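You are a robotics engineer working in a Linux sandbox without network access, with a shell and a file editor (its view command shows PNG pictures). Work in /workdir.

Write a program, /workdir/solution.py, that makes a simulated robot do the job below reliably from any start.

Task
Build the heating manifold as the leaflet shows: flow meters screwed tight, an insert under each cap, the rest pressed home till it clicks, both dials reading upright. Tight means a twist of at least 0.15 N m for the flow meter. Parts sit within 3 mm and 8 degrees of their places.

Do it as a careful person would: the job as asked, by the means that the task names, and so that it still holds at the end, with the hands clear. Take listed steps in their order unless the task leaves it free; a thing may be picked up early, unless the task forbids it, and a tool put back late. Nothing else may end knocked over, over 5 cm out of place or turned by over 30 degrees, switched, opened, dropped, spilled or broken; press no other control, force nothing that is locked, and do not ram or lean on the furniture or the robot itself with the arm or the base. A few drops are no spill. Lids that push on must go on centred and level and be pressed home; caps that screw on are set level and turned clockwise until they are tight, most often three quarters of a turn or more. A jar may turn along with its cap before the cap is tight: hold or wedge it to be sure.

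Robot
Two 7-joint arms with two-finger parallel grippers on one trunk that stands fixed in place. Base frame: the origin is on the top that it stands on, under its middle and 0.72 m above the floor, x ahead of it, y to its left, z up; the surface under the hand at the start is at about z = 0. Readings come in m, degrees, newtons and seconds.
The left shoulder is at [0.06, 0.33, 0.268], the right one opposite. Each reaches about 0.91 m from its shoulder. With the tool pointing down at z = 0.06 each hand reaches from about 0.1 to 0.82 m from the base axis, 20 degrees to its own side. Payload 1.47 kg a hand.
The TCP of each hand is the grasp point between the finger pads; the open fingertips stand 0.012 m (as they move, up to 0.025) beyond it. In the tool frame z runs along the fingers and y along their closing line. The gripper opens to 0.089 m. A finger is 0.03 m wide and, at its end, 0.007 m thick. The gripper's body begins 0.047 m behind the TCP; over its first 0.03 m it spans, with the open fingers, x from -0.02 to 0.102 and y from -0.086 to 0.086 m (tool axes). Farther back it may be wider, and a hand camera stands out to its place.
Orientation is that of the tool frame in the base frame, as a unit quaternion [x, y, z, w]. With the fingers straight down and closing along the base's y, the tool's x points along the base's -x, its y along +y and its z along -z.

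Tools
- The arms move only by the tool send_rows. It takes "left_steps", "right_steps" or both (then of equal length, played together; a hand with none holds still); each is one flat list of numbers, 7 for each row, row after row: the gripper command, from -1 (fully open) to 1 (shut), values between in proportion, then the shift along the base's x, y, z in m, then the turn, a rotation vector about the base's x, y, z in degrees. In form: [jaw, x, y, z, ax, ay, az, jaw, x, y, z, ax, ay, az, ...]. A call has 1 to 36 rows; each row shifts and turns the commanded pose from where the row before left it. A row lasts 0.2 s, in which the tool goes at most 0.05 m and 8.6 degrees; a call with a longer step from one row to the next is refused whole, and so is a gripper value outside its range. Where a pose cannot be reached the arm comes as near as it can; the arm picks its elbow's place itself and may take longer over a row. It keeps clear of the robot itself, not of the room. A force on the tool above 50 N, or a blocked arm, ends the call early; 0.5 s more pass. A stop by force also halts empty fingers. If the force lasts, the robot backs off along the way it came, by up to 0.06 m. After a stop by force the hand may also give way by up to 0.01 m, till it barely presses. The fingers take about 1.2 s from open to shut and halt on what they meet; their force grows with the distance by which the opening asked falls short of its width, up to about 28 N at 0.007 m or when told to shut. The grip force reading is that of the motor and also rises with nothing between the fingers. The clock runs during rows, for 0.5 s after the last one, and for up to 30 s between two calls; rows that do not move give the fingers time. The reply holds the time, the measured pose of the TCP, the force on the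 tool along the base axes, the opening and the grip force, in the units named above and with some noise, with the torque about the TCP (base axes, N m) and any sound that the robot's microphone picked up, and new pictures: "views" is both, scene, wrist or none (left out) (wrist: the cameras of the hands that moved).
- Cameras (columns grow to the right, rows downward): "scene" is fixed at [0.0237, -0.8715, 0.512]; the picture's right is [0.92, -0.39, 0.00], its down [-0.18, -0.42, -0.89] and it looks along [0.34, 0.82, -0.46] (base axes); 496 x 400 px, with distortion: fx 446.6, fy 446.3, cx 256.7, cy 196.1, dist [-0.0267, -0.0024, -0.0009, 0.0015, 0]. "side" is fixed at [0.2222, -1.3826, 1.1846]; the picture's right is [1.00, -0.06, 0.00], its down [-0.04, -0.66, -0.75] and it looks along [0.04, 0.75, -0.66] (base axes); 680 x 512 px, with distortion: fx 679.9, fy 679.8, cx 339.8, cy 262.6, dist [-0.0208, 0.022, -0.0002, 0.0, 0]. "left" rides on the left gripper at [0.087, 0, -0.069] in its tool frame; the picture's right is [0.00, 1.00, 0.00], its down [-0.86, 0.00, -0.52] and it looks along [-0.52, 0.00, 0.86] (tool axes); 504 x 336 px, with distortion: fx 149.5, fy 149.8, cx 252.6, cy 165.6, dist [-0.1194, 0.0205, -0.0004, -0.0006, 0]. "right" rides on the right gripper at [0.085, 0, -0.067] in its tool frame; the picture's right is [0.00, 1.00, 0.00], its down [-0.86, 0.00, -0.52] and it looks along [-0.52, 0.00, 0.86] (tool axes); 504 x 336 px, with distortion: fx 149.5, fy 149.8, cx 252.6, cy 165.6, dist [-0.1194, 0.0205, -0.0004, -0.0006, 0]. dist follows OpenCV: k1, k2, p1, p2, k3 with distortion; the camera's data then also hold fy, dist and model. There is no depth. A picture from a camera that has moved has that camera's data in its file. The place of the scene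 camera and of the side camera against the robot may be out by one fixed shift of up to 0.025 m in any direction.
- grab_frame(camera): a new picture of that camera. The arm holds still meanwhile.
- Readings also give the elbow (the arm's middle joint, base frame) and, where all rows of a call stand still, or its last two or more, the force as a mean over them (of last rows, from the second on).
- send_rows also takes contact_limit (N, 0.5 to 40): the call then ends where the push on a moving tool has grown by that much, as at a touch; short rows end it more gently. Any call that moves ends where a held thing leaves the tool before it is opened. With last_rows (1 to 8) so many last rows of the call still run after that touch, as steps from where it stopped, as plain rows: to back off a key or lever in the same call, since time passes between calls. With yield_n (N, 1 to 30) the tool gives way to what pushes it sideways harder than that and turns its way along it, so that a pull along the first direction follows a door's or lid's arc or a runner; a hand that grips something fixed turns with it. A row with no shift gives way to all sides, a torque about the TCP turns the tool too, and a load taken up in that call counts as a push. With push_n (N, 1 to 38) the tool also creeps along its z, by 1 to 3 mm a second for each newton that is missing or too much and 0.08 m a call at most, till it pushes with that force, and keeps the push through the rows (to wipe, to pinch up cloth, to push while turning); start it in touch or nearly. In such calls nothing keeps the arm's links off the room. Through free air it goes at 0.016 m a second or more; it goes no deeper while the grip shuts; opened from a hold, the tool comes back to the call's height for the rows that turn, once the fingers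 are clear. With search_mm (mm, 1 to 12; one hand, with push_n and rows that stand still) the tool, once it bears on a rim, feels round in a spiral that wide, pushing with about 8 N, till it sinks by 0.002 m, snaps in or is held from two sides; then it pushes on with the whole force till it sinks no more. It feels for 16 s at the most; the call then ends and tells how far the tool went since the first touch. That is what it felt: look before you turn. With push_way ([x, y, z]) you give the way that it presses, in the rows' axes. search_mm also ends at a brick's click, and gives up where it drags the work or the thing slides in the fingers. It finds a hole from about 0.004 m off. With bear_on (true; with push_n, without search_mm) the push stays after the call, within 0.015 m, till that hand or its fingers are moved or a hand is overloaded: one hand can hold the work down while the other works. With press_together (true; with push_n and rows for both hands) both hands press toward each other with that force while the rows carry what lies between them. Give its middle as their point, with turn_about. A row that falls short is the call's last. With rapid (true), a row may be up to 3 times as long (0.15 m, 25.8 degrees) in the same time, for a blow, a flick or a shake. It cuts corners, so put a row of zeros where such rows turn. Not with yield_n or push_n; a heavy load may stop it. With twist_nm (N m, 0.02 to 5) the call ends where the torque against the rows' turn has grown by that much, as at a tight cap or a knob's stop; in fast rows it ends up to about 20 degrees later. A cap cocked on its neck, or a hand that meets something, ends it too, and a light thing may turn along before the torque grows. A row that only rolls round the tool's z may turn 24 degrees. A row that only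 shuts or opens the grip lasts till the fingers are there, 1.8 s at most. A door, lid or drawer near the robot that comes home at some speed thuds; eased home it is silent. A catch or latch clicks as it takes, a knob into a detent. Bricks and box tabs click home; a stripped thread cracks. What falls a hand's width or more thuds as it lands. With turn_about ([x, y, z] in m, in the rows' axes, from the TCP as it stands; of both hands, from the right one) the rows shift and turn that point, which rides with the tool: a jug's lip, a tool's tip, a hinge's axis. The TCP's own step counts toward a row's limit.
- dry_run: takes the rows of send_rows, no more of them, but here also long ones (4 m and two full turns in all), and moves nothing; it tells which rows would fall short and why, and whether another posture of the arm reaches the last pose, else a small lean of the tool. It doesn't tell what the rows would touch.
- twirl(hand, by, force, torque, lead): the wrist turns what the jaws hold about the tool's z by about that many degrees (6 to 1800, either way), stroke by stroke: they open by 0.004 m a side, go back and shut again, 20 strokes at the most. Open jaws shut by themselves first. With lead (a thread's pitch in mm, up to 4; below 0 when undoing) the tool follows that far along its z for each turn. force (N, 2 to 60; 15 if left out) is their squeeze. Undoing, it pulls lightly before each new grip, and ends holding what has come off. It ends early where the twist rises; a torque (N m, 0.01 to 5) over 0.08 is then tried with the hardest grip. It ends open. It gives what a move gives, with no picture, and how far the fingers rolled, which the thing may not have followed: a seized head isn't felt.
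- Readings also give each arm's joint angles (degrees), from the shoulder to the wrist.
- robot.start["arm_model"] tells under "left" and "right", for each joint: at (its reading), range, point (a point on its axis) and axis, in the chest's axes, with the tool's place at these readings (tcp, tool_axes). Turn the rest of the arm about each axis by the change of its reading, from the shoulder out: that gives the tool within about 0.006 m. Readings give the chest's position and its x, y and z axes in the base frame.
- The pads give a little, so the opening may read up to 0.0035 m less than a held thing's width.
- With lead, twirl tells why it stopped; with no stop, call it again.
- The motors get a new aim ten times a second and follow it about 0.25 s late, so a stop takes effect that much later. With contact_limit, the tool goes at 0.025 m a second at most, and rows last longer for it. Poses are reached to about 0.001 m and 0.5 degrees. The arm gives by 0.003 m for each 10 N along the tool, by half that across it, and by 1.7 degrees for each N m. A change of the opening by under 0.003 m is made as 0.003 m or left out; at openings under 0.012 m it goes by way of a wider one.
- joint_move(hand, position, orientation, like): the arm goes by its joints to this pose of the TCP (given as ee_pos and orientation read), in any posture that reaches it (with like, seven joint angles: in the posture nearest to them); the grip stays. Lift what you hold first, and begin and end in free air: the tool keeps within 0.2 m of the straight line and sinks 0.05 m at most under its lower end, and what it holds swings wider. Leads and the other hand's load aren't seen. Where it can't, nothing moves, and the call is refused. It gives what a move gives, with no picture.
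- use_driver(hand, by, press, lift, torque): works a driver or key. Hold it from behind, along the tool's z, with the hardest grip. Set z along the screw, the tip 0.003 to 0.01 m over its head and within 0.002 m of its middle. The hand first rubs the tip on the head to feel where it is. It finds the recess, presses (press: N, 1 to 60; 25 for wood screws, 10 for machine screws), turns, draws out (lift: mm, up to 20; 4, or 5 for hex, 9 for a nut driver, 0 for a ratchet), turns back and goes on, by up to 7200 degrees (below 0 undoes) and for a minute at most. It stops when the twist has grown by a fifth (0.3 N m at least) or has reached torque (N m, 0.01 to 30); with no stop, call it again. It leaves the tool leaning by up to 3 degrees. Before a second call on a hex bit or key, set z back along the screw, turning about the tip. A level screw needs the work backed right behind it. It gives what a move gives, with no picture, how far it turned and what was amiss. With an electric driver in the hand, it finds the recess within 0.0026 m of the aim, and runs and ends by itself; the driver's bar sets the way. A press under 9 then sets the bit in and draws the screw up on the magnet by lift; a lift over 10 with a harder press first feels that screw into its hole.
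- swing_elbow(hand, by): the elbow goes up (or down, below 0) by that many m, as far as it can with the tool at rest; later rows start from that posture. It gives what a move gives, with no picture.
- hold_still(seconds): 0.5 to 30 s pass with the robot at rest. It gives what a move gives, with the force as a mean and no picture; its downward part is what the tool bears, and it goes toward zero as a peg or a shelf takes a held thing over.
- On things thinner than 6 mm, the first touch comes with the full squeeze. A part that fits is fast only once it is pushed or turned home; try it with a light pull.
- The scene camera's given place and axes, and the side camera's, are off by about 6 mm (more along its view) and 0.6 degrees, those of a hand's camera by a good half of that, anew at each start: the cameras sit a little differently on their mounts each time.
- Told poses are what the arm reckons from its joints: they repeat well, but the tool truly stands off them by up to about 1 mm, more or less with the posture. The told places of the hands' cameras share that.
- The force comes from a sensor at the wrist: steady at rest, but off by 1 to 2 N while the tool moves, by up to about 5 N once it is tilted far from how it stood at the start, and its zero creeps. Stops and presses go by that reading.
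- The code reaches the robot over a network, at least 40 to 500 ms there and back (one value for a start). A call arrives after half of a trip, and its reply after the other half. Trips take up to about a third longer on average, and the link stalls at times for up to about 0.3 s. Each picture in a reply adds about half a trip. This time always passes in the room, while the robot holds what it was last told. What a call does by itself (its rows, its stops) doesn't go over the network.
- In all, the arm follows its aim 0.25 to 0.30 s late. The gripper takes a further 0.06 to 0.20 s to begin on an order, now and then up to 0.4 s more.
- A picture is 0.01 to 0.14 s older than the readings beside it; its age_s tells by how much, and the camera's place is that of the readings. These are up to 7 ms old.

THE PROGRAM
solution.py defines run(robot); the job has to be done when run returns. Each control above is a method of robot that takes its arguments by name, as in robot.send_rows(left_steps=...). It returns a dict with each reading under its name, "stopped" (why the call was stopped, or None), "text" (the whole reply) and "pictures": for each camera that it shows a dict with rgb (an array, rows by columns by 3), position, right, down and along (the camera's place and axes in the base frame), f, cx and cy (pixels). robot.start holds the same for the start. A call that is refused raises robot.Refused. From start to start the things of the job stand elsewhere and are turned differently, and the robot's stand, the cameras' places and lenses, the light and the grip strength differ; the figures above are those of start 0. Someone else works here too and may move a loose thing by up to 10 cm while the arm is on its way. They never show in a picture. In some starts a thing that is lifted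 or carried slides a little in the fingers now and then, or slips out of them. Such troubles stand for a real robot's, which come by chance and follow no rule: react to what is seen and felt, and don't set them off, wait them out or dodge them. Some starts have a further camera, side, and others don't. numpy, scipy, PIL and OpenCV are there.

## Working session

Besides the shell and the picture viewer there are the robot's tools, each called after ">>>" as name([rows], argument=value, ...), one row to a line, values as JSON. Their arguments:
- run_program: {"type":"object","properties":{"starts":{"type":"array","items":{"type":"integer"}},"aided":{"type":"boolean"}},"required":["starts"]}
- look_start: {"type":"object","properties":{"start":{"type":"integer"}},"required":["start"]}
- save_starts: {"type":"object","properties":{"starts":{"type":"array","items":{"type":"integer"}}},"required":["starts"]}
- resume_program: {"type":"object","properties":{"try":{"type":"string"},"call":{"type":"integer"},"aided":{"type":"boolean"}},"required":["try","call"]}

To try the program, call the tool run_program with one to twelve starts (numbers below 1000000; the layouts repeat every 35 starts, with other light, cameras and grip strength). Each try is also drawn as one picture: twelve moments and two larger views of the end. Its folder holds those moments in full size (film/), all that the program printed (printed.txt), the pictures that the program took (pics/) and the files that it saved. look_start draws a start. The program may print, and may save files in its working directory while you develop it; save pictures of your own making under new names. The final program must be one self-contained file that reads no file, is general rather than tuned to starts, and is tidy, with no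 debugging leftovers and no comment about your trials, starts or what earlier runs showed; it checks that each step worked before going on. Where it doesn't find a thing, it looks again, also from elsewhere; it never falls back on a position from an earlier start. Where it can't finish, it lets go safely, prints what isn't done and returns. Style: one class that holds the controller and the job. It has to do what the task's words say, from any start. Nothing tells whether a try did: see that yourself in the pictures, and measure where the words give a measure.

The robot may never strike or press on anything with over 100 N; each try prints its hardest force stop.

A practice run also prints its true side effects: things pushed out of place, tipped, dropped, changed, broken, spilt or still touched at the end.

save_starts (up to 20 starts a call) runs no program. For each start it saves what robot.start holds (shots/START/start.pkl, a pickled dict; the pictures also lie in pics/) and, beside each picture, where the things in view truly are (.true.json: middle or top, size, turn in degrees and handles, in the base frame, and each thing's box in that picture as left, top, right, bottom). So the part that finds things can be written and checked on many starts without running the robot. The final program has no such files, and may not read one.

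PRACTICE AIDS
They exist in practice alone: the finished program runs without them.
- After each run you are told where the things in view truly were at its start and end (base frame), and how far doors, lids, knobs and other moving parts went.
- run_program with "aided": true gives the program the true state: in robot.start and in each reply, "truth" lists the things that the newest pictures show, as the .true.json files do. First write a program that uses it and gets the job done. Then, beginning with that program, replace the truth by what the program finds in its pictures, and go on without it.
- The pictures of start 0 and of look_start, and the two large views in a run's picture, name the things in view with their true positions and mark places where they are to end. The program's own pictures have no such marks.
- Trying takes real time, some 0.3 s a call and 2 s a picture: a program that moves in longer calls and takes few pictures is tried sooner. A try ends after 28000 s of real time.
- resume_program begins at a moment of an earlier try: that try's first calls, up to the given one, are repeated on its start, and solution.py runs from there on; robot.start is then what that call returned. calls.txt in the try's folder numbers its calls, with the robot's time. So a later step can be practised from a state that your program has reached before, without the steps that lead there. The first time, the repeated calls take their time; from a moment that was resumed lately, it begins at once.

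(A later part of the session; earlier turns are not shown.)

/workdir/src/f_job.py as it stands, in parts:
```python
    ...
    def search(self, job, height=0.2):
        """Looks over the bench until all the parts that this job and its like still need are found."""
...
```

View /workdir/w/o.png

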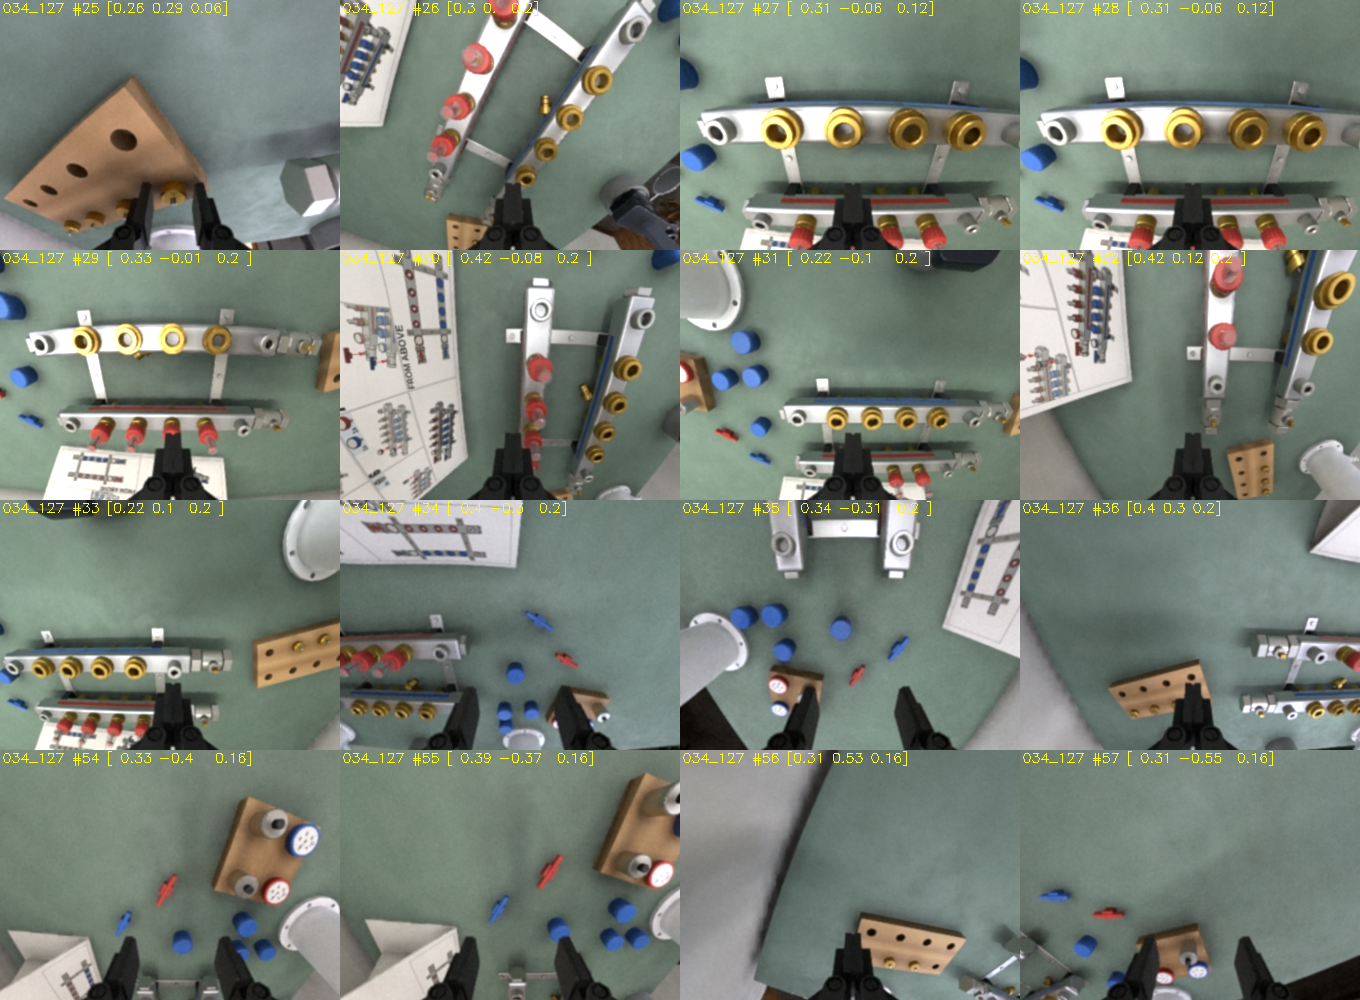

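```bash
cd /workdir/src; cat a_head.py; cat e_stray.py
```

```text
"""Builds the heating manifold: finds the parts with the hand cameras and fits them in the leaflet's order.

Lengths are in m and angles in degrees. A pose is a 4 x 4 matrix in the base frame.
"""
import heapq
import re  #D
from functools import partial
from itertools import product
from types import SimpleNamespace as Record

import cv2
import numpy as np
from scipy.spatial.transform import Rotation

# The arms, as they stand with all joints at zero, measured from the shoulder. The left one mirrors the right one.
MIRROR = {'right': 1, 'left': -1}
SHOULDER = np.array([0.06, -0.33, 0.268])
PIVOTS = np.array([(0, 0, 0), (0, 0, 0), (0, 0, 0.293), (0.0525, 0, 0.293), (-0.025, 0, 0.6355), (-0.025, 0, 0.6355),
                   (-0.101, 0, 0.7)])
TOOL_POINT = np.array([-0.101, 0, 0.8807])
LOWEST = np.array([-168, -110, -168, 28, -166, -88, -166])
HIGHEST = np.array([168, 110, 168, 175, 166, 170, 166])
PARKED = np.array([0, -20, 0, 60, 0, 140, 0.0])
LINKS = [  # joints before the link, its two ends, its radius
    (2, (0, 0.06, 0), (0, 0, 0.17), 0.052), (3, (0, 0, 0.17), (0.0525, -0.015, 0.293), 0.05),
    (4, (0.0525, -0.06, 0.293), (-0.025, 0, 0.45), 0.05), (5, (-0.025, 0, 0.45), (-0.025, -0.065, 0.6355), 0.043),
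    (6, (-0.025, 0, 0.6355), (-0.101, -0.015, 0.6355), 0.044), (6, (-0.101, 0, 0.62), (-0.101, 0, 0.74), 0.042)]
BASES = [(0.06, y, 0, 0, 0, radius, top) for y in (-0.33, 0.33) for radius, top in ((0.066, 0.03), (0.056, 0.32))]
TRUNK = [(0, 0, 0, 0, 0, 0.07, 0.1), (-0.03, 0, 0, 0.03, 0, 0.035, 1.0)]
BODY = [(x, y, z, radius) for xs, half, count, z, radius in (  # balls that cover the gripper's body and its camera
    ((-0.011, 0.011), 0.037, 5, -0.055, 0.013), ((0,), 0.027, 4, -0.074, 0.027), ((0,), 0.022, 3, -0.098, 0.032),
    ((0,), 0.017, 2, -0.125, 0.038), ((0,), 0, 1, -0.155, 0.048), ((-0.042,), 0.018, 3, -0.093, 0.02),
    ((0.055,), 0, 1, -0.107, 0.014), ((0.087,), 0.004, 2, -0.082, 0.021))
    for x in xs for y in np.linspace(-half, half, count)]
FULL_OPENING, FINGER_HALF, FINGER_BALLS = 0.0888, 0.015, 126
GIVE = np.array([0.00015, 0.00015, 0.0003])  # m for each N, along the tool's axes

# The manifold, from its middle on the bench: bars at x = +-BAR, everything else along y.
BAR = 0.065
PORTS = (-0.0825, -0.0275, 0.0275, 0.0825)
VENT_SOCKET, DIAL_SOCKET, SPINDLE = -0.145, 0.145, 0.2075
LEAFLET_LEAN, LEAFLET_HALF, LEAFLET_HEIGHT = 30, 0.21, 0.27

# The parts, with heights from their own foot. rest: the foot as laid out; seat: the foot when fitted; mouth: the foot
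# where it first meets its place; catch: how far above its seat it stops under a light push; tilts: how it can lie.
KINDS = {'flow meter': Record(rest=0.012, seat=0.065, mouth=0.077, catch=0.0047, tilts=(0, 90)),
         'valve insert': Record(rest=0.006, seat=0.0655, mouth=0.083, catch=0.0, tilts=(0, 78, 126)),
         'cap': Record(rest=0.0, seat=0.075, mouth=0.1, catch=0.001, tilts=(0, 90, 180)),
         'air vent': Record(rest=0.014, seat=0.0655, mouth=0.077, catch=0.001, tilts=(0, 90)),
         'thermometer': Record(rest=0.006, seat=0.065, mouth=0.085, catch=0.001, tilts=(0, 54, 90, 180)),
         'handle': Record(rest=0.0, seat=0.071, mouth=0.082, catch=0.001, tilts=(0, 90, 180))}

# How each is gripped. width: between the jaws; tip and top: the band that the fingers take; lean: how far the tool may
# lean; yaws: how it may be turned; offsets: where the part's axis may lie along the fingers' width.
ALL_ROUND, OFFSETS = range(0, 360, 15), (0, -0.005, 0.005, -0.009, 0.009)
GRIPS = {'flow meter': Record(width=0.027, tip=0.0185, top=0.0345, lean=0, yaws=ALL_ROUND, offsets=OFFSETS),
         'valve insert': Record(width=0.022, tip=0.0205, top=0.029, lean=15, yaws=ALL_ROUND, offsets=OFFSETS),
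         'cap': Record(width=0.035, tip=0.008, top=0.029, lean=45, yaws=ALL_ROUND, offsets=OFFSETS),
         'air vent': Record(width=0.029, tip=0.024, top=0.047, lean=30, yaws=ALL_ROUND, offsets=OFFSETS),
         'thermometer': Record(width=0.04, tip=0.022, top=0.034, lean=15, yaws=ALL_ROUND, offsets=OFFSETS),
         'handle': Record(width=0.016, tip=0.003, top=0.0155, lean=30, yaws=(-90, 90), offsets=OFFSETS)}
# Shallow grips that only serve to lay a hemmed-in handle aside: across the ends of its blade, and on half of the blade.
BLADE_GRIPS = [
    Record(width=0.054, tip=0.011, top=0.019, lean=30, yaws=(0, 180), offsets=OFFSETS),
    Record(width=0.007, tip=0.011, top=0.019, lean=0, yaws=(-90, 90), offsets=(-0.027, 0.027, -0.034, 0.034))]
KEYED, MOST_TURN = ('thermometer', 'handle'), 8  # these have to point the right way, to within this angle
CLICKING = ('cap', 'air vent', 'thermometer', 'handle')
BLOCK_TOP = 0.024  # the height of the wooden blocks in which parts with a stem stand ready
HEMMED_IN = 150  # the cost of a grasp from which on it is worth laying the part aside first
SEARCH_SPOTS = [  # a round of looks over the bench, from the manifold's middle
    (-0.04, 0.38), (-0.14, 0.27), (0.09, 0.3), (-0.1, 0.46), (0.07, 0.46), (-0.15, 0.1), (0, 0.1),
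    (-0.15, -0.1), (0, -0.1), (0.12, 0), (-0.1, -0.35), (0.07, -0.35), (0, 0.58), (0, -0.52)]
DIAL_MARKS = np.array([  # the hub, the figures and the needle: angle from the dial's top, radius, darkness
    (0, 0, 1.0), (0, 0.009, 1.0), (-67.5, 0.009, 1.0), (-135, 0.009, 1.0), (135, 0.009, 0.7), (180, 0.011, 1.2),
    (67.5, 0.003, 0.5), (67.5, 0.006, 0.6), (67.5, 0.009, 1.2), (67.5, 0.012, 0.5)])
TIGHT = 0.3  # N m: twice the twist that the task asks for
THREAD_PITCH, THREAD_TURN = 1.5, 1080  # mm a turn, and the turn from the thread's start to its end

# How much of red, green and blue tells a colour from what lies around it.
TINT = {'brass': (1.0, 0.0, -1.0), 'gilt': (-0.3, 1.3, -1.0), 'gold': (-0.3, 1.3, -1.0), 'red': (1.0, -1.4, 0.0),
        'blue': (-0.8, -0.2, 1.0), 'black': (-0.33, -0.33, -0.33), 'white': (0.0, 0.0, 1.0), 'grey': (0.0, 0.0, 0.5)}
HUES = {'red': 1, 'blue': 2, 'gilt': 3, 'gold': 3, 'brass': 3, 'grey': 4, 'white': 4, 'black': 5, 'glass': 6}
FREE_ROWS = 262  # below these rows, a hand camera sees its own gripper
CELL, BENCH_CELL = 0.002, 0.005  # the grids of the maps of the parts and of the bench
UP = np.array([0.0, 0.0, 1.0])


class ManifoldBuilder:
    """The controller of both arms and the job that they do."""

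    def __init__(self, robot):
        self.robot = robot
        self.state = dict(robot.start)
        self.jaw = {hand: 1 - 2 * min(self.state[hand + '_gripper_width'] / FULL_OPENING, 1) for hand in MIRROR}
        self.mount = {hand: np.zeros(6) for hand in MIRROR}
        self.trail = {hand: [] for hand in MIRROR}
        self.dice = np.random.default_rng(0)
        self.active = None
        self.held = None
        self.fallen = None
        self.manifold = None
        self.parts = []
        self.jobs = self.list_jobs()
        self.bench_x, self.bench_y = np.arange(0, 0.8, BENCH_CELL), np.arange(-1.0, 1.2, BENCH_CELL)
        self.bench = np.zeros((len(self.bench_x), len(self.bench_y)), bool)
        self.leaflet = None
        self.left_edge = 1.2
        self.cells_x, self.cells_y = np.arange(0.02, 0.62, CELL), np.arange(-1.0, 1.1, CELL)
        self.wood = np.zeros((len(self.cells_x), len(self.cells_y)), np.uint8)
        self.blocks = []
        self.clicked = False
        self.first_views = {hand: self.make_view(hand, robot.start['pictures'][hand]) for hand in MIRROR}

    def list_jobs(self):
        """The jobs in the leaflet's order, with their seats as seen from the manifold."""
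        places = [('flow meter', 'red', BAR, y) for y in PORTS]
        places += [(kind, colour, -BAR, y) for kind, colour in (('valve insert', None), ('cap', 'blue')) for y in PORTS]
        places += [('air vent', None, x, VENT_SOCKET) for x in (BAR, -BAR)]
        places += [(kind, colour, x, y) for kind, y in (('thermometer', DIAL_SOCKET), ('handle', SPINDLE))
                   for colour, x in (('red', BAR), ('blue', -BAR))]
        jobs = []
        for kind, colour, x, y in places:
            data = KINDS[kind]
            port = f', port {PORTS.index(y) + 1}' if y in PORTS else ''
            name = f"{kind} on the {'far' if x > 0 else 'near'} bar{port}"
            jobs.append(Record(name=name, kind=kind, colour=colour, seat=self.pose(x, y, data.seat), catch=data.catch,
                               travel=data.mouth - data.seat, after=jobs[-len(PORTS)] if kind == 'cap' else None,
                               tilt=0, turns=(0,) if kind in KEYED else None, fitting=True, placed=False, done=False,
                               failures=[]))
        return jobs

    # ---------------------------------------------------------------- geometry

    @staticmethod
    def turn(axis, angle):
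        """Rotation matrices about one of the three axes."""
        angle = np.radians(np.asarray(angle, float))
        i, j = (axis + 1) % 3, (axis + 2) % 3
        matrix = np.zeros(angle.shape + (3, 3))
        matrix[..., axis, axis] = 1
        matrix[..., i, i] = matrix[..., j, j] = np.cos(angle)
        matrix[..., j, i] = np.sin(angle)
        matrix[..., i, j] = -np.sin(angle)
        return matrix

    def pose(self, x=0.0, y=0.0, z=0.0, yaw=0.0, pitch=0.0):
        matrix = np.eye(4)
        matrix[:3, :3] = self.turn(2, yaw) @ self.turn(1, pitch)
        matrix[:3, 3] = x, y, z
        return matrix

    @staticmethod
    def shifted(pose, by):
        pose = pose.copy()
        pose[:3, 3] += by
        return pose

    @staticmethod
    def apply(pose, points):
        return np.asarray(points, float) @ pose[:3, :3].T + pose[:3, 3]

    @staticmethod
    def yaw(pose):
        return np.degrees(np.arctan2(-pose[0, 1], pose[1, 1]))

    @staticmethod
    def pitch(pose):
        return np.degrees(np.arctan2(-pose[2, 0], pose[2, 2]))

    @staticmethod
    def difference(first, last):
        """The shift and the rotation vector that lead from one pose to another."""
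        return last[:3, 3] - first[:3, 3], Rotation.from_matrix(last[:3, :3] @ first[:3, :3].T).as_rotvec(degrees=True)

    def alike(self, first, last, distance, angle):
        shift, twist = self.difference(first, last)
        return np.linalg.norm(shift) < distance and np.linalg.norm(twist) < angle

    @staticmethod
    def disc(colour, radius, low, high, x=0.0, y=0.0, traced=True):
        """A convex piece of a thing: an upright cylinder."""
        a = np.linspace(0, 2 * np.pi, 32, endpoint=False)
        ring = np.c_[x + radius * np.cos(a), y + radius * np.sin(a)]
        points = np.r_[np.c_[ring, np.full(32, low)], np.c_[ring, np.full(32, high)]]
        return Record(colour=colour, traced=traced, points=points, column=(x, y, 0, 0, radius, high))

    @staticmethod
    def box(colour, xs, ys, zs, traced=True):
        """A convex piece of a thing: a box between these limits."""
        points = np.array([(x, y, z) for x in xs for y in ys for z in zs], float)
        return Record(colour=colour, traced=traced, points=points,
                      column=(np.mean(xs), np.mean(ys), np.ptp(xs) / 2, np.ptp(ys) / 2, 0, max(zs)))

    def shape(self, kind, colour=None):
        """The pieces of a part, the main one first. The traced ones give the outline that the cameras follow."""
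        disc, box, rest = self.disc, self.box, partial(self.disc, traced=False)
        if kind == 'flow meter':
            return [disc('red', 0.0135, 0.0185, 0.0345), rest('glass', 0.0065, 0.0345, 0.064),
                    rest('gilt', 0.0115, 0.012, 0.0185), rest('gilt', 0.0065, 0, 0.012)]
        if kind == 'valve insert':
            return [disc('gilt', 0.0105, 0.018, 0.0288), disc('gold', 0.0105, 0.0288, 0.029),
                    rest('grey', 0.002, 0.029, 0.035), rest('gilt', 0.007, 0, 0.018)]
        if kind == 'cap':
            return [disc('blue', 0.0175, 0, 0.029), rest('black', 0.013, 0, 0.0001)]
        if kind == 'air vent':
            return [rest('grey', 0.014, 0.014, 0.047), disc('grey', 0.014, 0.047, 0.0475),
                    disc('black', 0.0047, 0.048, 0.056), rest('grey', 0.0055, 0, 0.014)]
        if kind == 'thermometer':
            return [disc(colour, 0.02, 0.02, 0.034), disc('white', 0.017, 0.034, 0.0342), rest('grey', 0.005, 0, 0.02)]
        return [box(colour, (-0.0035, 0.0035), (-0.027, 0.027), (0.008, 0.019)),
                box(colour, (-0.0075, 0.0075), (-0.009, 0.009), (0, 0.0155)),
                box('black', (-0.0017, 0.0017), (-0.003, 0.003), (0, 0.0001), False)]

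    def brass_shape(self):
        """The brass ports and spindles of the manifold."""
        pieces = []
        for y in PORTS:
            pieces += [self.disc('brass', 0.0135, 0.063, 0.0764, BAR, y),
                       self.disc('brass', 0.017, 0.063, 0.075, -BAR, y),
                       self.disc('brass', 0.0135, 0.075, 0.0824, -BAR, y)]
        return pieces + [self.box('brass', (x - 0.0025, x + 0.0025), (SPINDLE - 0.004, SPINDLE + 0.004), (0.072, 0.082))
                         for x in (-BAR, BAR)]

    def steel_shape(self, lengths=1):
        """The bars of the manifold, each in so many lengths, their sockets and the straps that they stand on."""
        pieces = [self.box('grey', (-0.11, 0.11), (y - 0.012, y + 0.012), (0, 0.008)) for y in (-0.11, 0.11)]
        cuts = np.linspace(-0.17, 0.18, lengths + 1)
        for x in (-BAR, BAR):
            pieces += [self.box('grey', (x - 0.017, x + 0.017), ends, (0.029, 0.063)) for ends in zip(cuts, cuts[1:])]
            pieces += [self.box('grey', (x - 0.014, x + 0.014), (-0.178, -0.17), (0.032, 0.06)),
                       self.box('grey', (x - 0.021, x + 0.021), (0.175, 0.24), (0.026, 0.066)),
                       self.disc('grey', 0.011, 0.063, 0.077, x, VENT_SOCKET),
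                       self.disc('grey', 0.0105, 0.063, 0.085, x, DIAL_SOCKET)]
        return pieces

    # ---------------------------------------------------------------- finding a fallen part

    def paint(self, view, pieces):
        """The hue that these pieces, each with its pose, give each pixel of a view."""
        canvas, origin = np.zeros_like(view.free), self.camera(view)[0]
        placed = [(HUES[piece.colour], self.apply(pose, piece.points)) for piece, pose in pieces]
        for hue, points in sorted(placed, key=lambda piece: -np.linalg.norm(piece[1].mean(0) - origin)):
            cv2.fillConvexPoly(canvas, cv2.convexHull(self.project(view, points).round().astype(np.int32)), hue)
        return canvas

    def known_pieces(self):
        """All that is known to stand on the bench, piece by piece, with the poses."""
        stripes = [self.box(colour, (x + side, x + side), (y - 0.04, y + 0.04), (0.04, 0.052))
                   for colour, x in (('red', BAR), ('blue', -BAR)) for side in (-0.017, 0.017) for y in PORTS]
        outlets = [self.disc('brass', 0.0115, 0.004, 0.029, x, y) for x in (-BAR, BAR) for y in PORTS]
        feet = [self.disc('grey', radius + 0.008, 0, min(top, 0.1), x, y) for x, y, *_, radius, top in BASES + TRUNK]
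        things = [(part.shape, part.pose) for part in self.parts]
        things += [(self.steel_shape(7) + self.brass_shape() + stripes + outlets, self.manifold), (feet, np.eye(4))]
        if self.leaflet is not None:
            ys, zs = np.linspace(-LEAFLET_HALF, LEAFLET_HALF, 9), np.linspace(0, LEAFLET_HEIGHT, 7)
            sheet = self.box('white', (0, 0.01), ys, zs)
            things.append(([sheet], self.leaflet @ self.pose(pitch=LEAFLET_LEAN)))
        return [(piece, pose) for shape, pose in things for piece in shape]

    def note_evidence(self, view, shape):
        """Rates for each hue how far a pixel speaks for a stray part or against it; what is known counts as nothing."""
        maps, level, light = self.colour_maps(view), view.rgb.max(2) + 5, view.rgb @ np.float32((0.3, 0.6, 0.1))
        green = np.clip(((view.rgb[..., 1] - view.rgb[..., 0]) / level - 0.025) / 0.04, 0, 1 - maps['blue'])
        ground = np.maximum(green, maps['wood'] * (1 - maps['gilt']))
        ground_light = cv2.GaussianBlur(light * ground, (0, 0), 15) / (cv2.GaussianBlur(ground, (0, 0), 15) + 1e-6)
        shade = np.clip((0.6 - light / (ground_light + 1)) / 0.2, 0, 1)
        grey = 1 - np.max([ground, shade, maps['red'], maps['blue'], maps['gilt']], axis=0)
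        glass = np.minimum(grey + maps['red'], 1)  # a sight glass lets its red head and float show through
        black = self.dips(level) * (1 - ground)
        hues = np.array([0 * light, maps['red'], maps['blue'], maps['gilt'], grey, black, glass])
        known, own = self.known_pieces(), HUES[shape[0].colour]
        view.open = view.free * (self.paint(view, known) == 0)
        steel = self.paint(view, [(piece, self.manifold) for piece in self.steel_shape(7)]) > 0  # it mirrors the bench
        view.evidence = (hues - (1 - hues) * np.maximum(ground * ~steel, 0.5 * view.open)) * view.free
        for colour in ('red', 'blue', 'gilt', 'grey', 'glass'):
            hue, plain = HUES[colour], colour in ('grey', 'glass')
            alike = [(piece, pose) for piece, pose in known if plain or HUES[piece.colour] in (hue, HUES['glass'])]
            explained = cv2.dilate(self.paint(view, alike), np.ones((7, 7), np.uint8))
            view.evidence[hue] = np.minimum(view.evidence[hue], explained == 0)
        # A hollow is darker than the part all round it. It weighs most, for it alone tells which way up a part is.
        hollow = 3 * np.minimum(view.evidence[HUES['black']], self.dips(level, view.evidence[own] > 0.9))
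        view.evidence[0], view.evidence[HUES['black']] = 0, hollow
        view.patches = view.evidence[own].clip(0)
        view.evidence[own] -= hollow.clip(0, 2) * (own != HUES['grey'])

    @staticmethod
    def dips(level, mask=1):
        """How surely each pixel is darker than those of the mask that enclose it."""
        rim = cv2.morphologyEx(level * mask, cv2.MORPH_CLOSE, cv2.getStructuringElement(cv2.MORPH_ELLIPSE, (35, 35)))
        return np.clip((0.8 - level / (rim + 1)) / 0.2, 0, 1)

    def likeness(self, views, shape, pose):
        """How many pixels speak for a part in this pose, less those against it; and how many could."""
        score = area = 0
        for view in views:
            canvas = self.paint(view, [(piece, pose) for piece in shape])
            x, y, width, height = cv2.boundingRect(canvas)
            window = np.s_[..., max(y - 4, 0):y + height + 4, max(x - 4, 0):x + width + 4]
            hues, evidence = canvas[window], view.evidence[window]
            around = (cv2.dilate(hues, np.ones((7, 7), np.uint8)) > 0) & (hues == 0)
            score += np.take_along_axis(evidence, hues[None], 0).sum()
            score -= view.patches[window][around].sum()
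            area += np.where(view.open[window], 1, 0.3)[hues > 0].sum()
        return score, area

    def lying(self, shape, x, y, z, yaw, tilt):
        """The pose of a part with the middle of its main piece at a point."""
        return self.pose(x, y, z, yaw, tilt) @ self.pose(*-shape[0].points.mean(0))

    def lying_height(self, shape, tilt):
        """How high the middle of a part's main piece is above what it lies on."""
        return -min(self.apply(self.lying(shape, 0, 0, 0, 0, tilt), piece.points)[:, 2].min() for piece in shape)

    def stray_spots(self, views, middle, reach, heights, least=0.06):
        """Where the views show patches of a part's main colour that nothing explains, the likeliest first."""
        around = np.arange(-reach, reach, CELL)
        grid = np.array([self.plane(middle[0] + around, middle[1] + around, z) for z in heights])
        scores = np.zeros(grid.shape[:3])
        for view, (level, plane) in product(views, enumerate(grid)):
            patches = self.sample(view, view.patches, plane)
            surroundings = self.ring_mean(patches, 0.032, 0.044)
            scores[level] += cv2.GaussianBlur(patches, (0, 0), 5) - 2 * surroundings - heights[level]
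        for _ in range(3):
            spot = grid.reshape(-1, 3)[scores.argmax()]
            if scores.max() > least and self.leaflet_gaps(spot[None])[0] > 0:
                self.best = scores.max()  #D
                yield spot
            scores[np.linalg.norm(grid[..., :2] - spot[:2], axis=3) < 0.04] = 0

    def fit_stray(self, views, kind, colour, spot):
        """How a part lies whose main piece is near a spot; None where the views don't bear that out."""
        shape, steepest = self.shape(kind, colour), max(KINDS[kind].tilts) + 25

        def rated(numbers):
            numbers = *numbers[:4], np.clip(numbers[4], -steepest, steepest)
            return self.likeness(views, shape, self.lying(shape, *numbers))[0], *numbers

        def improved(best, spread):
            for shrink in np.linspace(1, 0.1, 100):
                best = max(best, rated(best[1:] + shrink * self.dice.normal(0, spread) * (self.dice.random(5) < 0.6)))
            return best

        def fitted(point, tilts, spread):
            for _ in range(2):
                turns = [rated((*point, yaw, tilt)) for yaw in ALL_ROUND for tilt in tilts]
                rival = max(turn for turn in turns if np.cos(np.radians(turn[4] - max(turns)[4])) < 0.4)
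                best = max(improved(turn, spread) for turn in (max(turns), rival))
                point = best[1:4]
            return best

        rests = [(tilt, 0) for tilt in KINDS[kind].tilts]
        if spot[2] > KINDS[kind].seat:
            rests += [(0, KINDS[kind].seat + KINDS[kind].catch)]
        elif self.on_block(spot, 0.01):
            rests += [(tilt, BLOCK_TOP) for tilt in KINDS[kind].tilts] + [(0, KINDS[kind].rest)]
        fits = [fitted((*spot[:2], support + self.lying_height(shape, tilt)), [tilt], (0.004, 0.004, 0, 15, 0))
                for tilt, support in rests]
        plain = odd = max(fits)
        # Close to other things, it may also lean on them.
        if self.column_gaps(self.room(self.active).columns, spot[None] * (1, 1, 0)).min() < 0.03:
            spread = (0.003, 0.003, 0.004, 12, 12)
            odd = max(improved(plain, spread), fitted(spot, range(0, steepest, 30), spread))
        score, *middle, yaw, tilt = odd if odd[0] > 1.15 * plain[0] else plain
        tilt = (tilt + 180) % 360 - 180
        pose = self.lying(shape, *middle, yaw + 180 * (tilt < 0), abs(tilt))
        share = score / max(self.likeness(views, shape, pose)[1], 1)
        self.log('stray', kind, np.array(plain[1:4]), np.array(plain[4:]), round(float(plain[0])), np.array(odd[1:4]), np.array(odd[4:]), round(float(odd[0])), float(share))  #D
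        self.info = (plain, odd, sorted(fits), share)  #D
        if share < 0.3:
            return None
        return Record(kind=kind, colour=colour, shape=shape, pose=pose, tilt=abs(tilt) if abs(tilt) > 6 else 0,
                      fitted=False, astray=True, view=None, distance=1)

    def examine(self, kind, colour, spot, views):
        """Looks at a spot from close by and from two sides; gives the fallen part that lies there, if any."""
        close = []
        for height in (0.125, 0.125, 0.17, 0.17, 0.21, 0.21):
            if len(close) < 2:
                close += filter(None, [self.view_of(spot, height, close)])
        for view in close:
            self.note_evidence(view, self.shape(kind, colour))
        views = views + close
        for middle in self.stray_spots(views, spot, 0.06, np.arange(0.01, 0.11, 0.008)):
            return self.fit_stray(views, kind, colour, middle) if len(views) > 1 else None
        return None

    def find_stray(self, kind, colour, spot):
        """Looks for a fallen part, from a spot on outwards."""
        places = self.plane((0.2, 0.42), np.arange(-0.7, min(self.left_edge, 0.8), 0.2), 0).reshape(-1, 3)
        views, examined = [], []
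        for place in [spot, spot, *sorted(places, key=lambda place: np.linalg.norm(place - spot))]:
            view = self.view_of(place, 0.2, views[-1:])
            if view is None:
                continue
            views.append(view)
            self.note_bench(view)
            self.note_evidence(view, self.shape(kind, colour))
            least = 0.06 if len(views) == 2 else 0.18
            for patch in self.stray_spots([view], view.tool[:3, 3], 0.25, [0.02], least):
                if any(np.linalg.norm(patch - old) < 0.04 for old in examined):
                    continue
                self.log('patch', patch, float(self.best))  #D
                examined.append(patch)
                part = self.examine(kind, colour, patch, [view])
                if part:
                    return part
        return None
```

```bash
cd /workdir/src; ls -t | head -70 | tr '\n' ' '; echo; grep -n "    def " b_arm.py c_see.py d_fit.py e_find.py | sed 's/    def //' | cut -c1-110; python - <<'EOF'
import re
src=''.join(open(f).read() for f in ('b_arm.py','c_see.py','d_fit.py','e_find.py','f_job.py'))
for name in ('look_at','in_sight','cover','room','gaps','column_gaps','columns','tool_balls','fetch','take'):
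    m=re.search(r'(    @staticmethod\n)?    def '+name+r'\(.*?(?=\n\n    (def |@|# ---))',src,re.S)
    print(m.group(0),'\n')
EOF
```

```text
t_pat.py t_ver3.py log.txt e_stray.py a_head.py t_106.py t_ev2.py t_ver2.py t_ver.py fin.sh hv.py z_letgo.py t_pr.py f_job.py z_turn.py t_hold3.py t_yaw.py t_hold2.py t_hold.py t_dial.py c_see.py lint.py b_arm.py e_find.py d_fit.py t_syn.py t_out.py z_slip.py z_flip.py t_nr.py t_leg2.py t_leg.py t_wd.py t_off.py t_arm.py t_pic.py t_st.py t_sv.py t_ev.py dr.py t_hull.py z_hull.py t_raw.py rs.sh sm.sh t_head.py t_res.py t_mk.py t_scene.py t_fp.py t_col.py mk.sh t_ov.py t_dr.py z_drop.py t_low.py t_gone.py t_ins.py t_err.py t_near.py t_plan.py t_fit.py lg.sh t_self.py y_log.py z_run.py z_test.py t6.py ed.py t8.py 
b_arm.py:3:frames(self, hand, joints):
b_arm.py:17:postures(self, hand, pose):
b_arm.py:52:reach(hand, point):
b_arm.py:56:posture_near(self, hand, pose, like):
b_arm.py:60:arm_balls(self, hand, joints):
b_arm.py:71:fingertip(width):
b_arm.py:75:tool_balls(self, width):
b_arm.py:84:moved_balls(self, pose, balls):
b_arm.py:87:part_balls(self, part, pose):
b_arm.py:93:columns(self, shape, pose):
b_arm.py:102:room(self, hand, without=None):
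b_arm.py:116:column_gaps(columns, points):
b_arm.py:126:leaflet_gaps(self, points):
b_arm.py:135:gaps(self, room, balls, bases=True):
b_arm.py:144:carried_balls(self, hand):
b_arm.py:150:clearance(self, hand, joints, room, tool):
b_arm.py:161:other(hand):
b_arm.py:164:joints(self, hand):
b_arm.py:167:opening(self, hand):
b_arm.py:170:force(self, hand):
b_arm.py:173:tool(self, hand):
b_arm.py:178:call(self, control, **arguments):
b_arm.py:186:rows(self, hand, steps, **options):
b_arm.py:190:set_jaws(self, hand, width):
b_arm.py:196:glide(self, hand, poses, step=0.025, exact=False, **options):
b_arm.py:211:bear(self, hand, force, idle):
b_arm.py:217:way_is_free(self, hand, first, last, room, tool, margin):
b_arm.py:229:waypoints(self, hand, start, goal):
b_arm.py:241:first_leg(nodes, is_free):
b_arm.py:259:travel(self, hand, goal, pose=None):
b_arm.py:265:    is_free(i, j):
b_arm.py:272:    add(postures):
b_arm.py:299:park(self, hand):
b_arm.py:307:take_over(self, hand):
c_see.py:3:make_view(self, hand, picture):
c_see.py:17:take_view(self, hand):
c_see.py:23:camera(self, view):
c_see.py:28:project(self, view, points):
c_see.py:39:sample(self, view, image, points):
c_see.py:45:plane(xs, ys, z):
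c_see.py:49:bench_mask(view):
c_see.py:54:note_bench(self, view):
c_see.py:71:spot_manifold(self, views):
c_see.py:94:viewpoints(self, hand, spot, height):
c_see.py:117:look_at(self, hand, spot, height=0.2, unlike=()):
d_fit.py:3:finger_mask(self, view):
d_fit.py:16:in_sight(self, view, points, cover):
d_fit.py:28:outline(self, view, shape, pose, cover=None):
d_fit.py:60:edges(self, view, shape, pose, reach, cover):
d_fit.py:79:fit(self, views, shape, pose_of, spread, cover=None, reaches=(4, 3, 2, 1.5, 1.5), trust=0.3):
d_fit.py:84:    misfit(numbers):
d_fit.py:101:calibrate(self, views):
d_fit.py:105:    pose_of(numbers):
e_find.py:4:colour_maps(view):
e_find.py:17:ring_mean(image, inner, outer):
e_find.py:24:note_blocks(self, view, wood, window):
e_find.py:40:on_block(self, point, within):
e_find.py:43:guesses(self, view, maps, xs, ys):
e_find.py:45:    level(colour, z):
e_find.py:70:cover(self, without=None):
e_find.py:78:measure(self, view, kind, colour, guess, cover, expected=False):
e_find.py:92:dial_turn(self, view, pose):
e_find.py:110:find_parts(self, view):
e_find.py:132:loose(self, job=None):
e_find.py:137:shown(self, view, part, cover):
e_find.py:141:notice(self, view):
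e_find.py:161:forget(self, part):
    def look_at(self, hand, spot, height=0.2, unlike=()):
        """A view of a spot from above, turned away from the given earlier views."""
        self.take_over(hand)
        options = self.viewpoints(hand, np.asarray(spot), height)
        for option in options:
            apart = [abs((option.yaw - self.yaw(view.tool) + 180) % 360 - 180) for view in unlike]
            option.cost += 2 * max(90 - min(apart, default=90), 0)
        for option in sorted(options, key=lambda option: option.cost)[:4]:
            if self.travel(hand, option.joints, option.pose):
                return self.take_view(hand)
        return None 

    def in_sight(self, view, points, cover):
        """Which points show in a view: clear of the gripper, and not behind the given columns."""
        column, row = self.project(view, points).round().astype(int).T
        clear = view.free[np.clip(row, 0, view.free.shape[0] - 1), np.clip(column, 0, view.free.shape[1] - 1)] > 0
        if cover is None or not len(points):
            return clear
        rays = self.camera(view)[0] - points
        rays /= np.linalg.norm(rays, axis=1, keepdims=True)
        along = points[:, None] + rays[:, None] * np.arange(0.006, 0.13, 0.008)[:, None]
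        near = cover[np.linalg.norm(cover[:, :2] - points[0, :2], axis=1) < 0.15 + cover[:, 3:5].max(1)]
        return clear & np.all(self.column_gaps(near, along.reshape(-1, 3)).reshape(len(points), -1) > 0.001, axis=1) 

    def cover(self, without=None):
        """The columns that may hide something from a camera."""
        columns = BASES + self.columns(self.steel_shape() + self.brass_shape(), self.manifold)
        for part in self.parts:
            if part.fitted and part is not without:
                columns += self.columns(part.shape, part.pose)
        return np.array(columns) 

    def room(self, hand, without=None):
        """What this hand has to keep clear of."""
        columns = TRUNK + self.blocks
        if self.manifold is not None:
            columns += self.columns(self.steel_shape() + self.brass_shape(), self.manifold)
        for part in self.parts:
            if part is not without and part is not self.held:
                columns += self.columns(part.shape, part.pose)
        other = self.other(hand)
        joints = self.joints(other) if self.active is None else PARKED
        tool = self.moved_balls(self.frames(other, joints)[-1][0], self.tool_balls(FULL_OPENING)[::7])
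        return Record(columns=np.array(columns), balls=np.r_[self.arm_balls(other, joints)[0], tool]) 

    def gaps(self, room, balls, bases=True):
        """The gap from each ball (rows) to each thing in the room."""
        balls = balls.reshape(-1, 4)
        x, y, z, radius = balls.T[:, :, None]
        things = self.column_gaps(np.r_[room.columns, BASES] if bases else room.columns, balls[:, :3])
        ox, oy, oz, size = room.balls.T
        other_arm = (np.sqrt((x - ox) ** 2 + (y - oy) ** 2 + (z - oz) ** 2) - size).min(1, keepdims=True) - 0.015
        return np.c_[things, z, self.left_edge - y - 0.3 * radius, self.leaflet_gaps(balls[:, :3]), other_arm] - radius 

    @staticmethod
    def column_gaps(columns, points):
        """The gap from each point (rows) to each column."""
        x, y, z = points.T[:, :, None]
        cx, cy, yaw, a, b, corner, top = columns.T
        cos, sin = np.cos(np.radians(yaw)), np.sin(np.radians(yaw))
        aside = np.hypot(np.maximum(np.abs((x - cx) * cos + (y - cy) * sin) - a, 0),
                         np.maximum(np.abs((y - cy) * cos - (x - cx) * sin) - b, 0)) - corner
        above = z - top
        return np.where((aside > 0) & (above > 0), np.hypot(aside, above), np.maximum(aside, above)) 

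    def columns(self, shape, pose):
        """Upright columns that hold a thing: x, y, yaw, two half widths, the corners' radius and the top."""
        if pose[2, 2] < 0.98:
            points = self.apply(pose, np.concatenate([piece.points for piece in shape]))
            (x, y), size, yaw = cv2.minAreaRect((1000 * points[:, :2]).astype(np.float32))
            return [(x / 1000, y / 1000, yaw, size[0] / 2000, size[1] / 2000, 0, points[:, 2].max())]
        return [(*self.apply(pose, (x, y, 0))[:2], self.yaw(pose), a, b, radius, top + pose[2, 3])
                for x, y, a, b, radius, top in (piece.column for piece in shape)] 

    def tool_balls(self, width):
        """Balls that cover the fingers, the gripper, its camera and what it holds, in the tool's frame."""
        tip = self.fingertip(width)
        profile = [(0, 0), (0.0075, 0), (0.0075, 0.009), (0, 0.018), (0.0115, 0.018), (0.0115, 0.029), (0.017, 0.04),
                   (0.027, 0.052), (0.037, 0.064)]
        balls = [(x, side * (width / 2 + out), tip - back, 0.0005 + 0.05 * back)
                 for x in np.linspace(-FINGER_HALF, FINGER_HALF, 7) for side in (-1, 1) for out, back in profile]
        return np.array(balls + [(0, side * (width / 2 + 0.036), tip - 0.074, 0.012) for side in (-1, 1)] + BODY) 

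    def fetch(self, job):
        """Picks up a part for the job, and tells whether a hand holds it."""
        plan = self.approach(job)
        if plan and not self.take(plan):
            self.notice(self.take_view(plan.hand))
        return self.held is not None 

    def take(self, plan):
        """Goes down from above a part, grips it and raises it into free air; tells whether that worked."""
        hand, part = plan.hand, plan.part
        above = self.shifted(plan.pose, UP * (self.tool(hand)[2, 3] - plan.pose[2, 3]))
        down = self.glide(hand, [above, plan.pose], 0.005, True, contact_limit=6)
        ready = down and (part.astray or self.still_there(hand, part))
        part.failures.append((hand, plan.pose))
        if ready:
            self.set_jaws(hand, 0)
            part.grip = Record(width=max(self.opening(hand) + 0.001, 0.008)) if part.astray else plan.grip
            if self.holds(hand, part.grip):
                part.hold = plan.hold if part.astray else np.linalg.inv(self.tool(hand)) @ part.pose
                self.lift(hand, part)
                return True
            self.set_jaws(hand, plan.width)
        self.log('MISSED')  #D
        self.glide(hand, [above], 0.012)
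        return False 
```

```bash
cd /workdir/src; cat hv.py; cat mk.sh fin.sh; cat y_log.py z_run.py
```

```text
"""Rebuilds the views of a run from its pictures and log."""
from dev import *
import re,os
def nums(s): return np.array([float(x) for x in re.findall(r'-?\d+\.?\d*(?:e-?\d+)?',s)])
def cam(p):
    T=np.eye(4);T[:3,:3]=np.array([p['right'],p['down'],p['along']]).T;T[:3,3]=p['position'];return T
class Run:
    def __init__(s,name):
        s.name=name;s.dir='/workdir/runs/'+name;s.n=int(name.split('start')[1])
        s.b=ManifoldBuilder(Fake(s.n%35))
        s.lines=[re.sub(r'np\.float64|array','',l) for l in open(s.dir+'/log.txt')]
        for l in s.lines:
            if ' calibrated ' in l:
                v=nums(l);v=v if len(v)==18 else np.r_[0,v];s.b.manifold=s.b.pose(v[3],v[4],0,v[5]);s.b.mount={'right':v[6:12],'left':v[12:18]}
        pics=sorted((f for f in glob.glob(s.dir+'/pics/*.json') if not os.path.basename(f).startswith('000') and 'true' not in f),key=lambda f:int(os.path.basename(f).split('_')[0]))
        s.off={h:np.linalg.inv(cam(s.b.robot.start['pictures'][h]))@s.b.tool(h) for h in MIRROR}
        s.items=[];w={};job=None;part=None
        for i,l in enumerate(s.lines):
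            t=l.split()
            if len(t)>2 and t[2] in('l','r') and ' w ' in l: w[t[2]]=float(re.search(r' w (\S+)',l).group(1))
            if t[1]=='JOB': job=' '.join(t[2:-1]),t[-1]
            if t[1]=='plan': part=nums(l[l.index('['):l.index(']')])
            if t[1]=='view':
                nxt=[]
                for m in s.lines[i+1:]:
                    if m.split()[0]!=t[0] or m.split()[1]=='view':break
                    nxt.append(m)
                prev=[m for m in s.lines[max(0,i-3):i] if '    ' in m[:14]]
                s.items.append(Record(k=len(s.items),file=pics[len(s.items)],hand=t[2],clock=float(t[0]),width=w[t[2][0]],job=job,part=part,next=nxt,prev=prev[-1] if prev else ''))
        pr=open(s.dir+'/printed.txt').read() if os.path.exists(s.dir+'/printed.txt') else ''
    def view(s,it):
        p=json.load(open(it.file));p['rgb']=np.array(Image.open(it.file[:-4]+'png').convert('RGB'))
        T=cam(p)@s.off[it.hand];U,_,V=np.linalg.svd(T[:3,:3]);T[:3,:3]=U@V
        s.b.state[it.hand+'_ee_pos']=T[:3,3];s.b.state[it.hand+'_orientation']=Rotation.from_matrix(T[:3,:3]).as_quat();s.b.state[it.hand+'_gripper_width']=it.width
        return s.b.make_view(it.hand,p)
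    def tag(s,it):
        x=' '.join(it.next)
        for k in('truth hover','hold','fitted',' low '):
            if k in x:return k.split()[-1]
        return 'look' if 'joint_move' in it.prev else 'rows'
def true_near(r,kind,p):
    ts=[t for t in TRUTH[r.n%35] if kind.split()[-1] in t['name'] and (kind!='valve insert' or 'insert' in t['name'])]
    t=min(ts,key=lambda t:np.linalg.norm(np.array(t['centre'][:2])-p[:2]))
    return r.b.pose(*t['centre'][:2],KINDS[kind].rest,t['yaw']+90)
cd /workdir/src; cat a_head.py b_arm.py c_see.py d_fit.py e_find.py e_stray.py f_job.py y_log.py ${1:-z_run.py} > ../solution.py
cd /workdir/src; cat a_head.py b_arm.py c_see.py d_fit.py e_find.py e_stray.py f_job.py z_run.py | grep -v '#D$' > ../solution.py
    def log(self, *words):  #D
        with np.printoptions(precision=4, suppress=True, linewidth=250), open('log.txt', 'a') as f:  #D
            print(self.state.get('clock'), *[w.round(1) if isinstance(w, np.ndarray) and np.abs(w).max() > 1 else round(w, 2) if isinstance(w, float) else w for w in words], file=f)  #D
  #D
    def debug(self, control, arguments, reply):  #D
        hand = arguments.get('hand') or ('left' if 'left_steps' in arguments else 'right')  #D
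        self.calls = getattr(self, 'calls', 0) + 1  #D
        extra = {k: v for k, v in reply.items() if not k.startswith(('left', 'right', 'chest')) and k not in ('text', 'pictures', 'clock', 'truth', 'arm_model') and v is not None}  #D
        off = np.abs(self.joints(hand) - arguments['like']).max().round() if 'like' in arguments else ''  #D
        extra = {k[-22:]: re.sub(r'stopped in row \d+ \(\w+ hand\): |; the commanded pose is now the measured one', '', v) if isinstance(v, str) else v for k, v in extra.items() if not k.startswith('stopped in')}  #D
        control += str(arguments.get('push_n', '')) + 's' * ('search_mm' in arguments)  #D
        self.log('   ', control, hand[0], self.tool(hand)[:3, 3], self.joints(hand).round().astype(int), off, 'F', reply.get(hand + '_wrist_force'), 'w', str(self.opening(hand)), extra or '')  #D
  #D
    def check(self, part, tag):  #D
        same = [t for t in getattr(self, 'truth', None) or [] if part.kind in t['name']]  #D
        if same:  #D
            mid = self.apply(part.pose, (0, 0, same[0]['size'][2] / 2))  #D
            t = min(same, key=lambda t: np.linalg.norm(t['centre'] - mid))  #D
            self.log('truth', tag, t['name'], 'err', ((mid - t['centre']) * 1000).round(1), 'yaw', round(float(self.yaw(part.pose)) - 90, 1), t['yaw'], 'tilt', t['tilt'])  #D
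  #D


def run(robot):
    ManifoldBuilder(robot).run()
```

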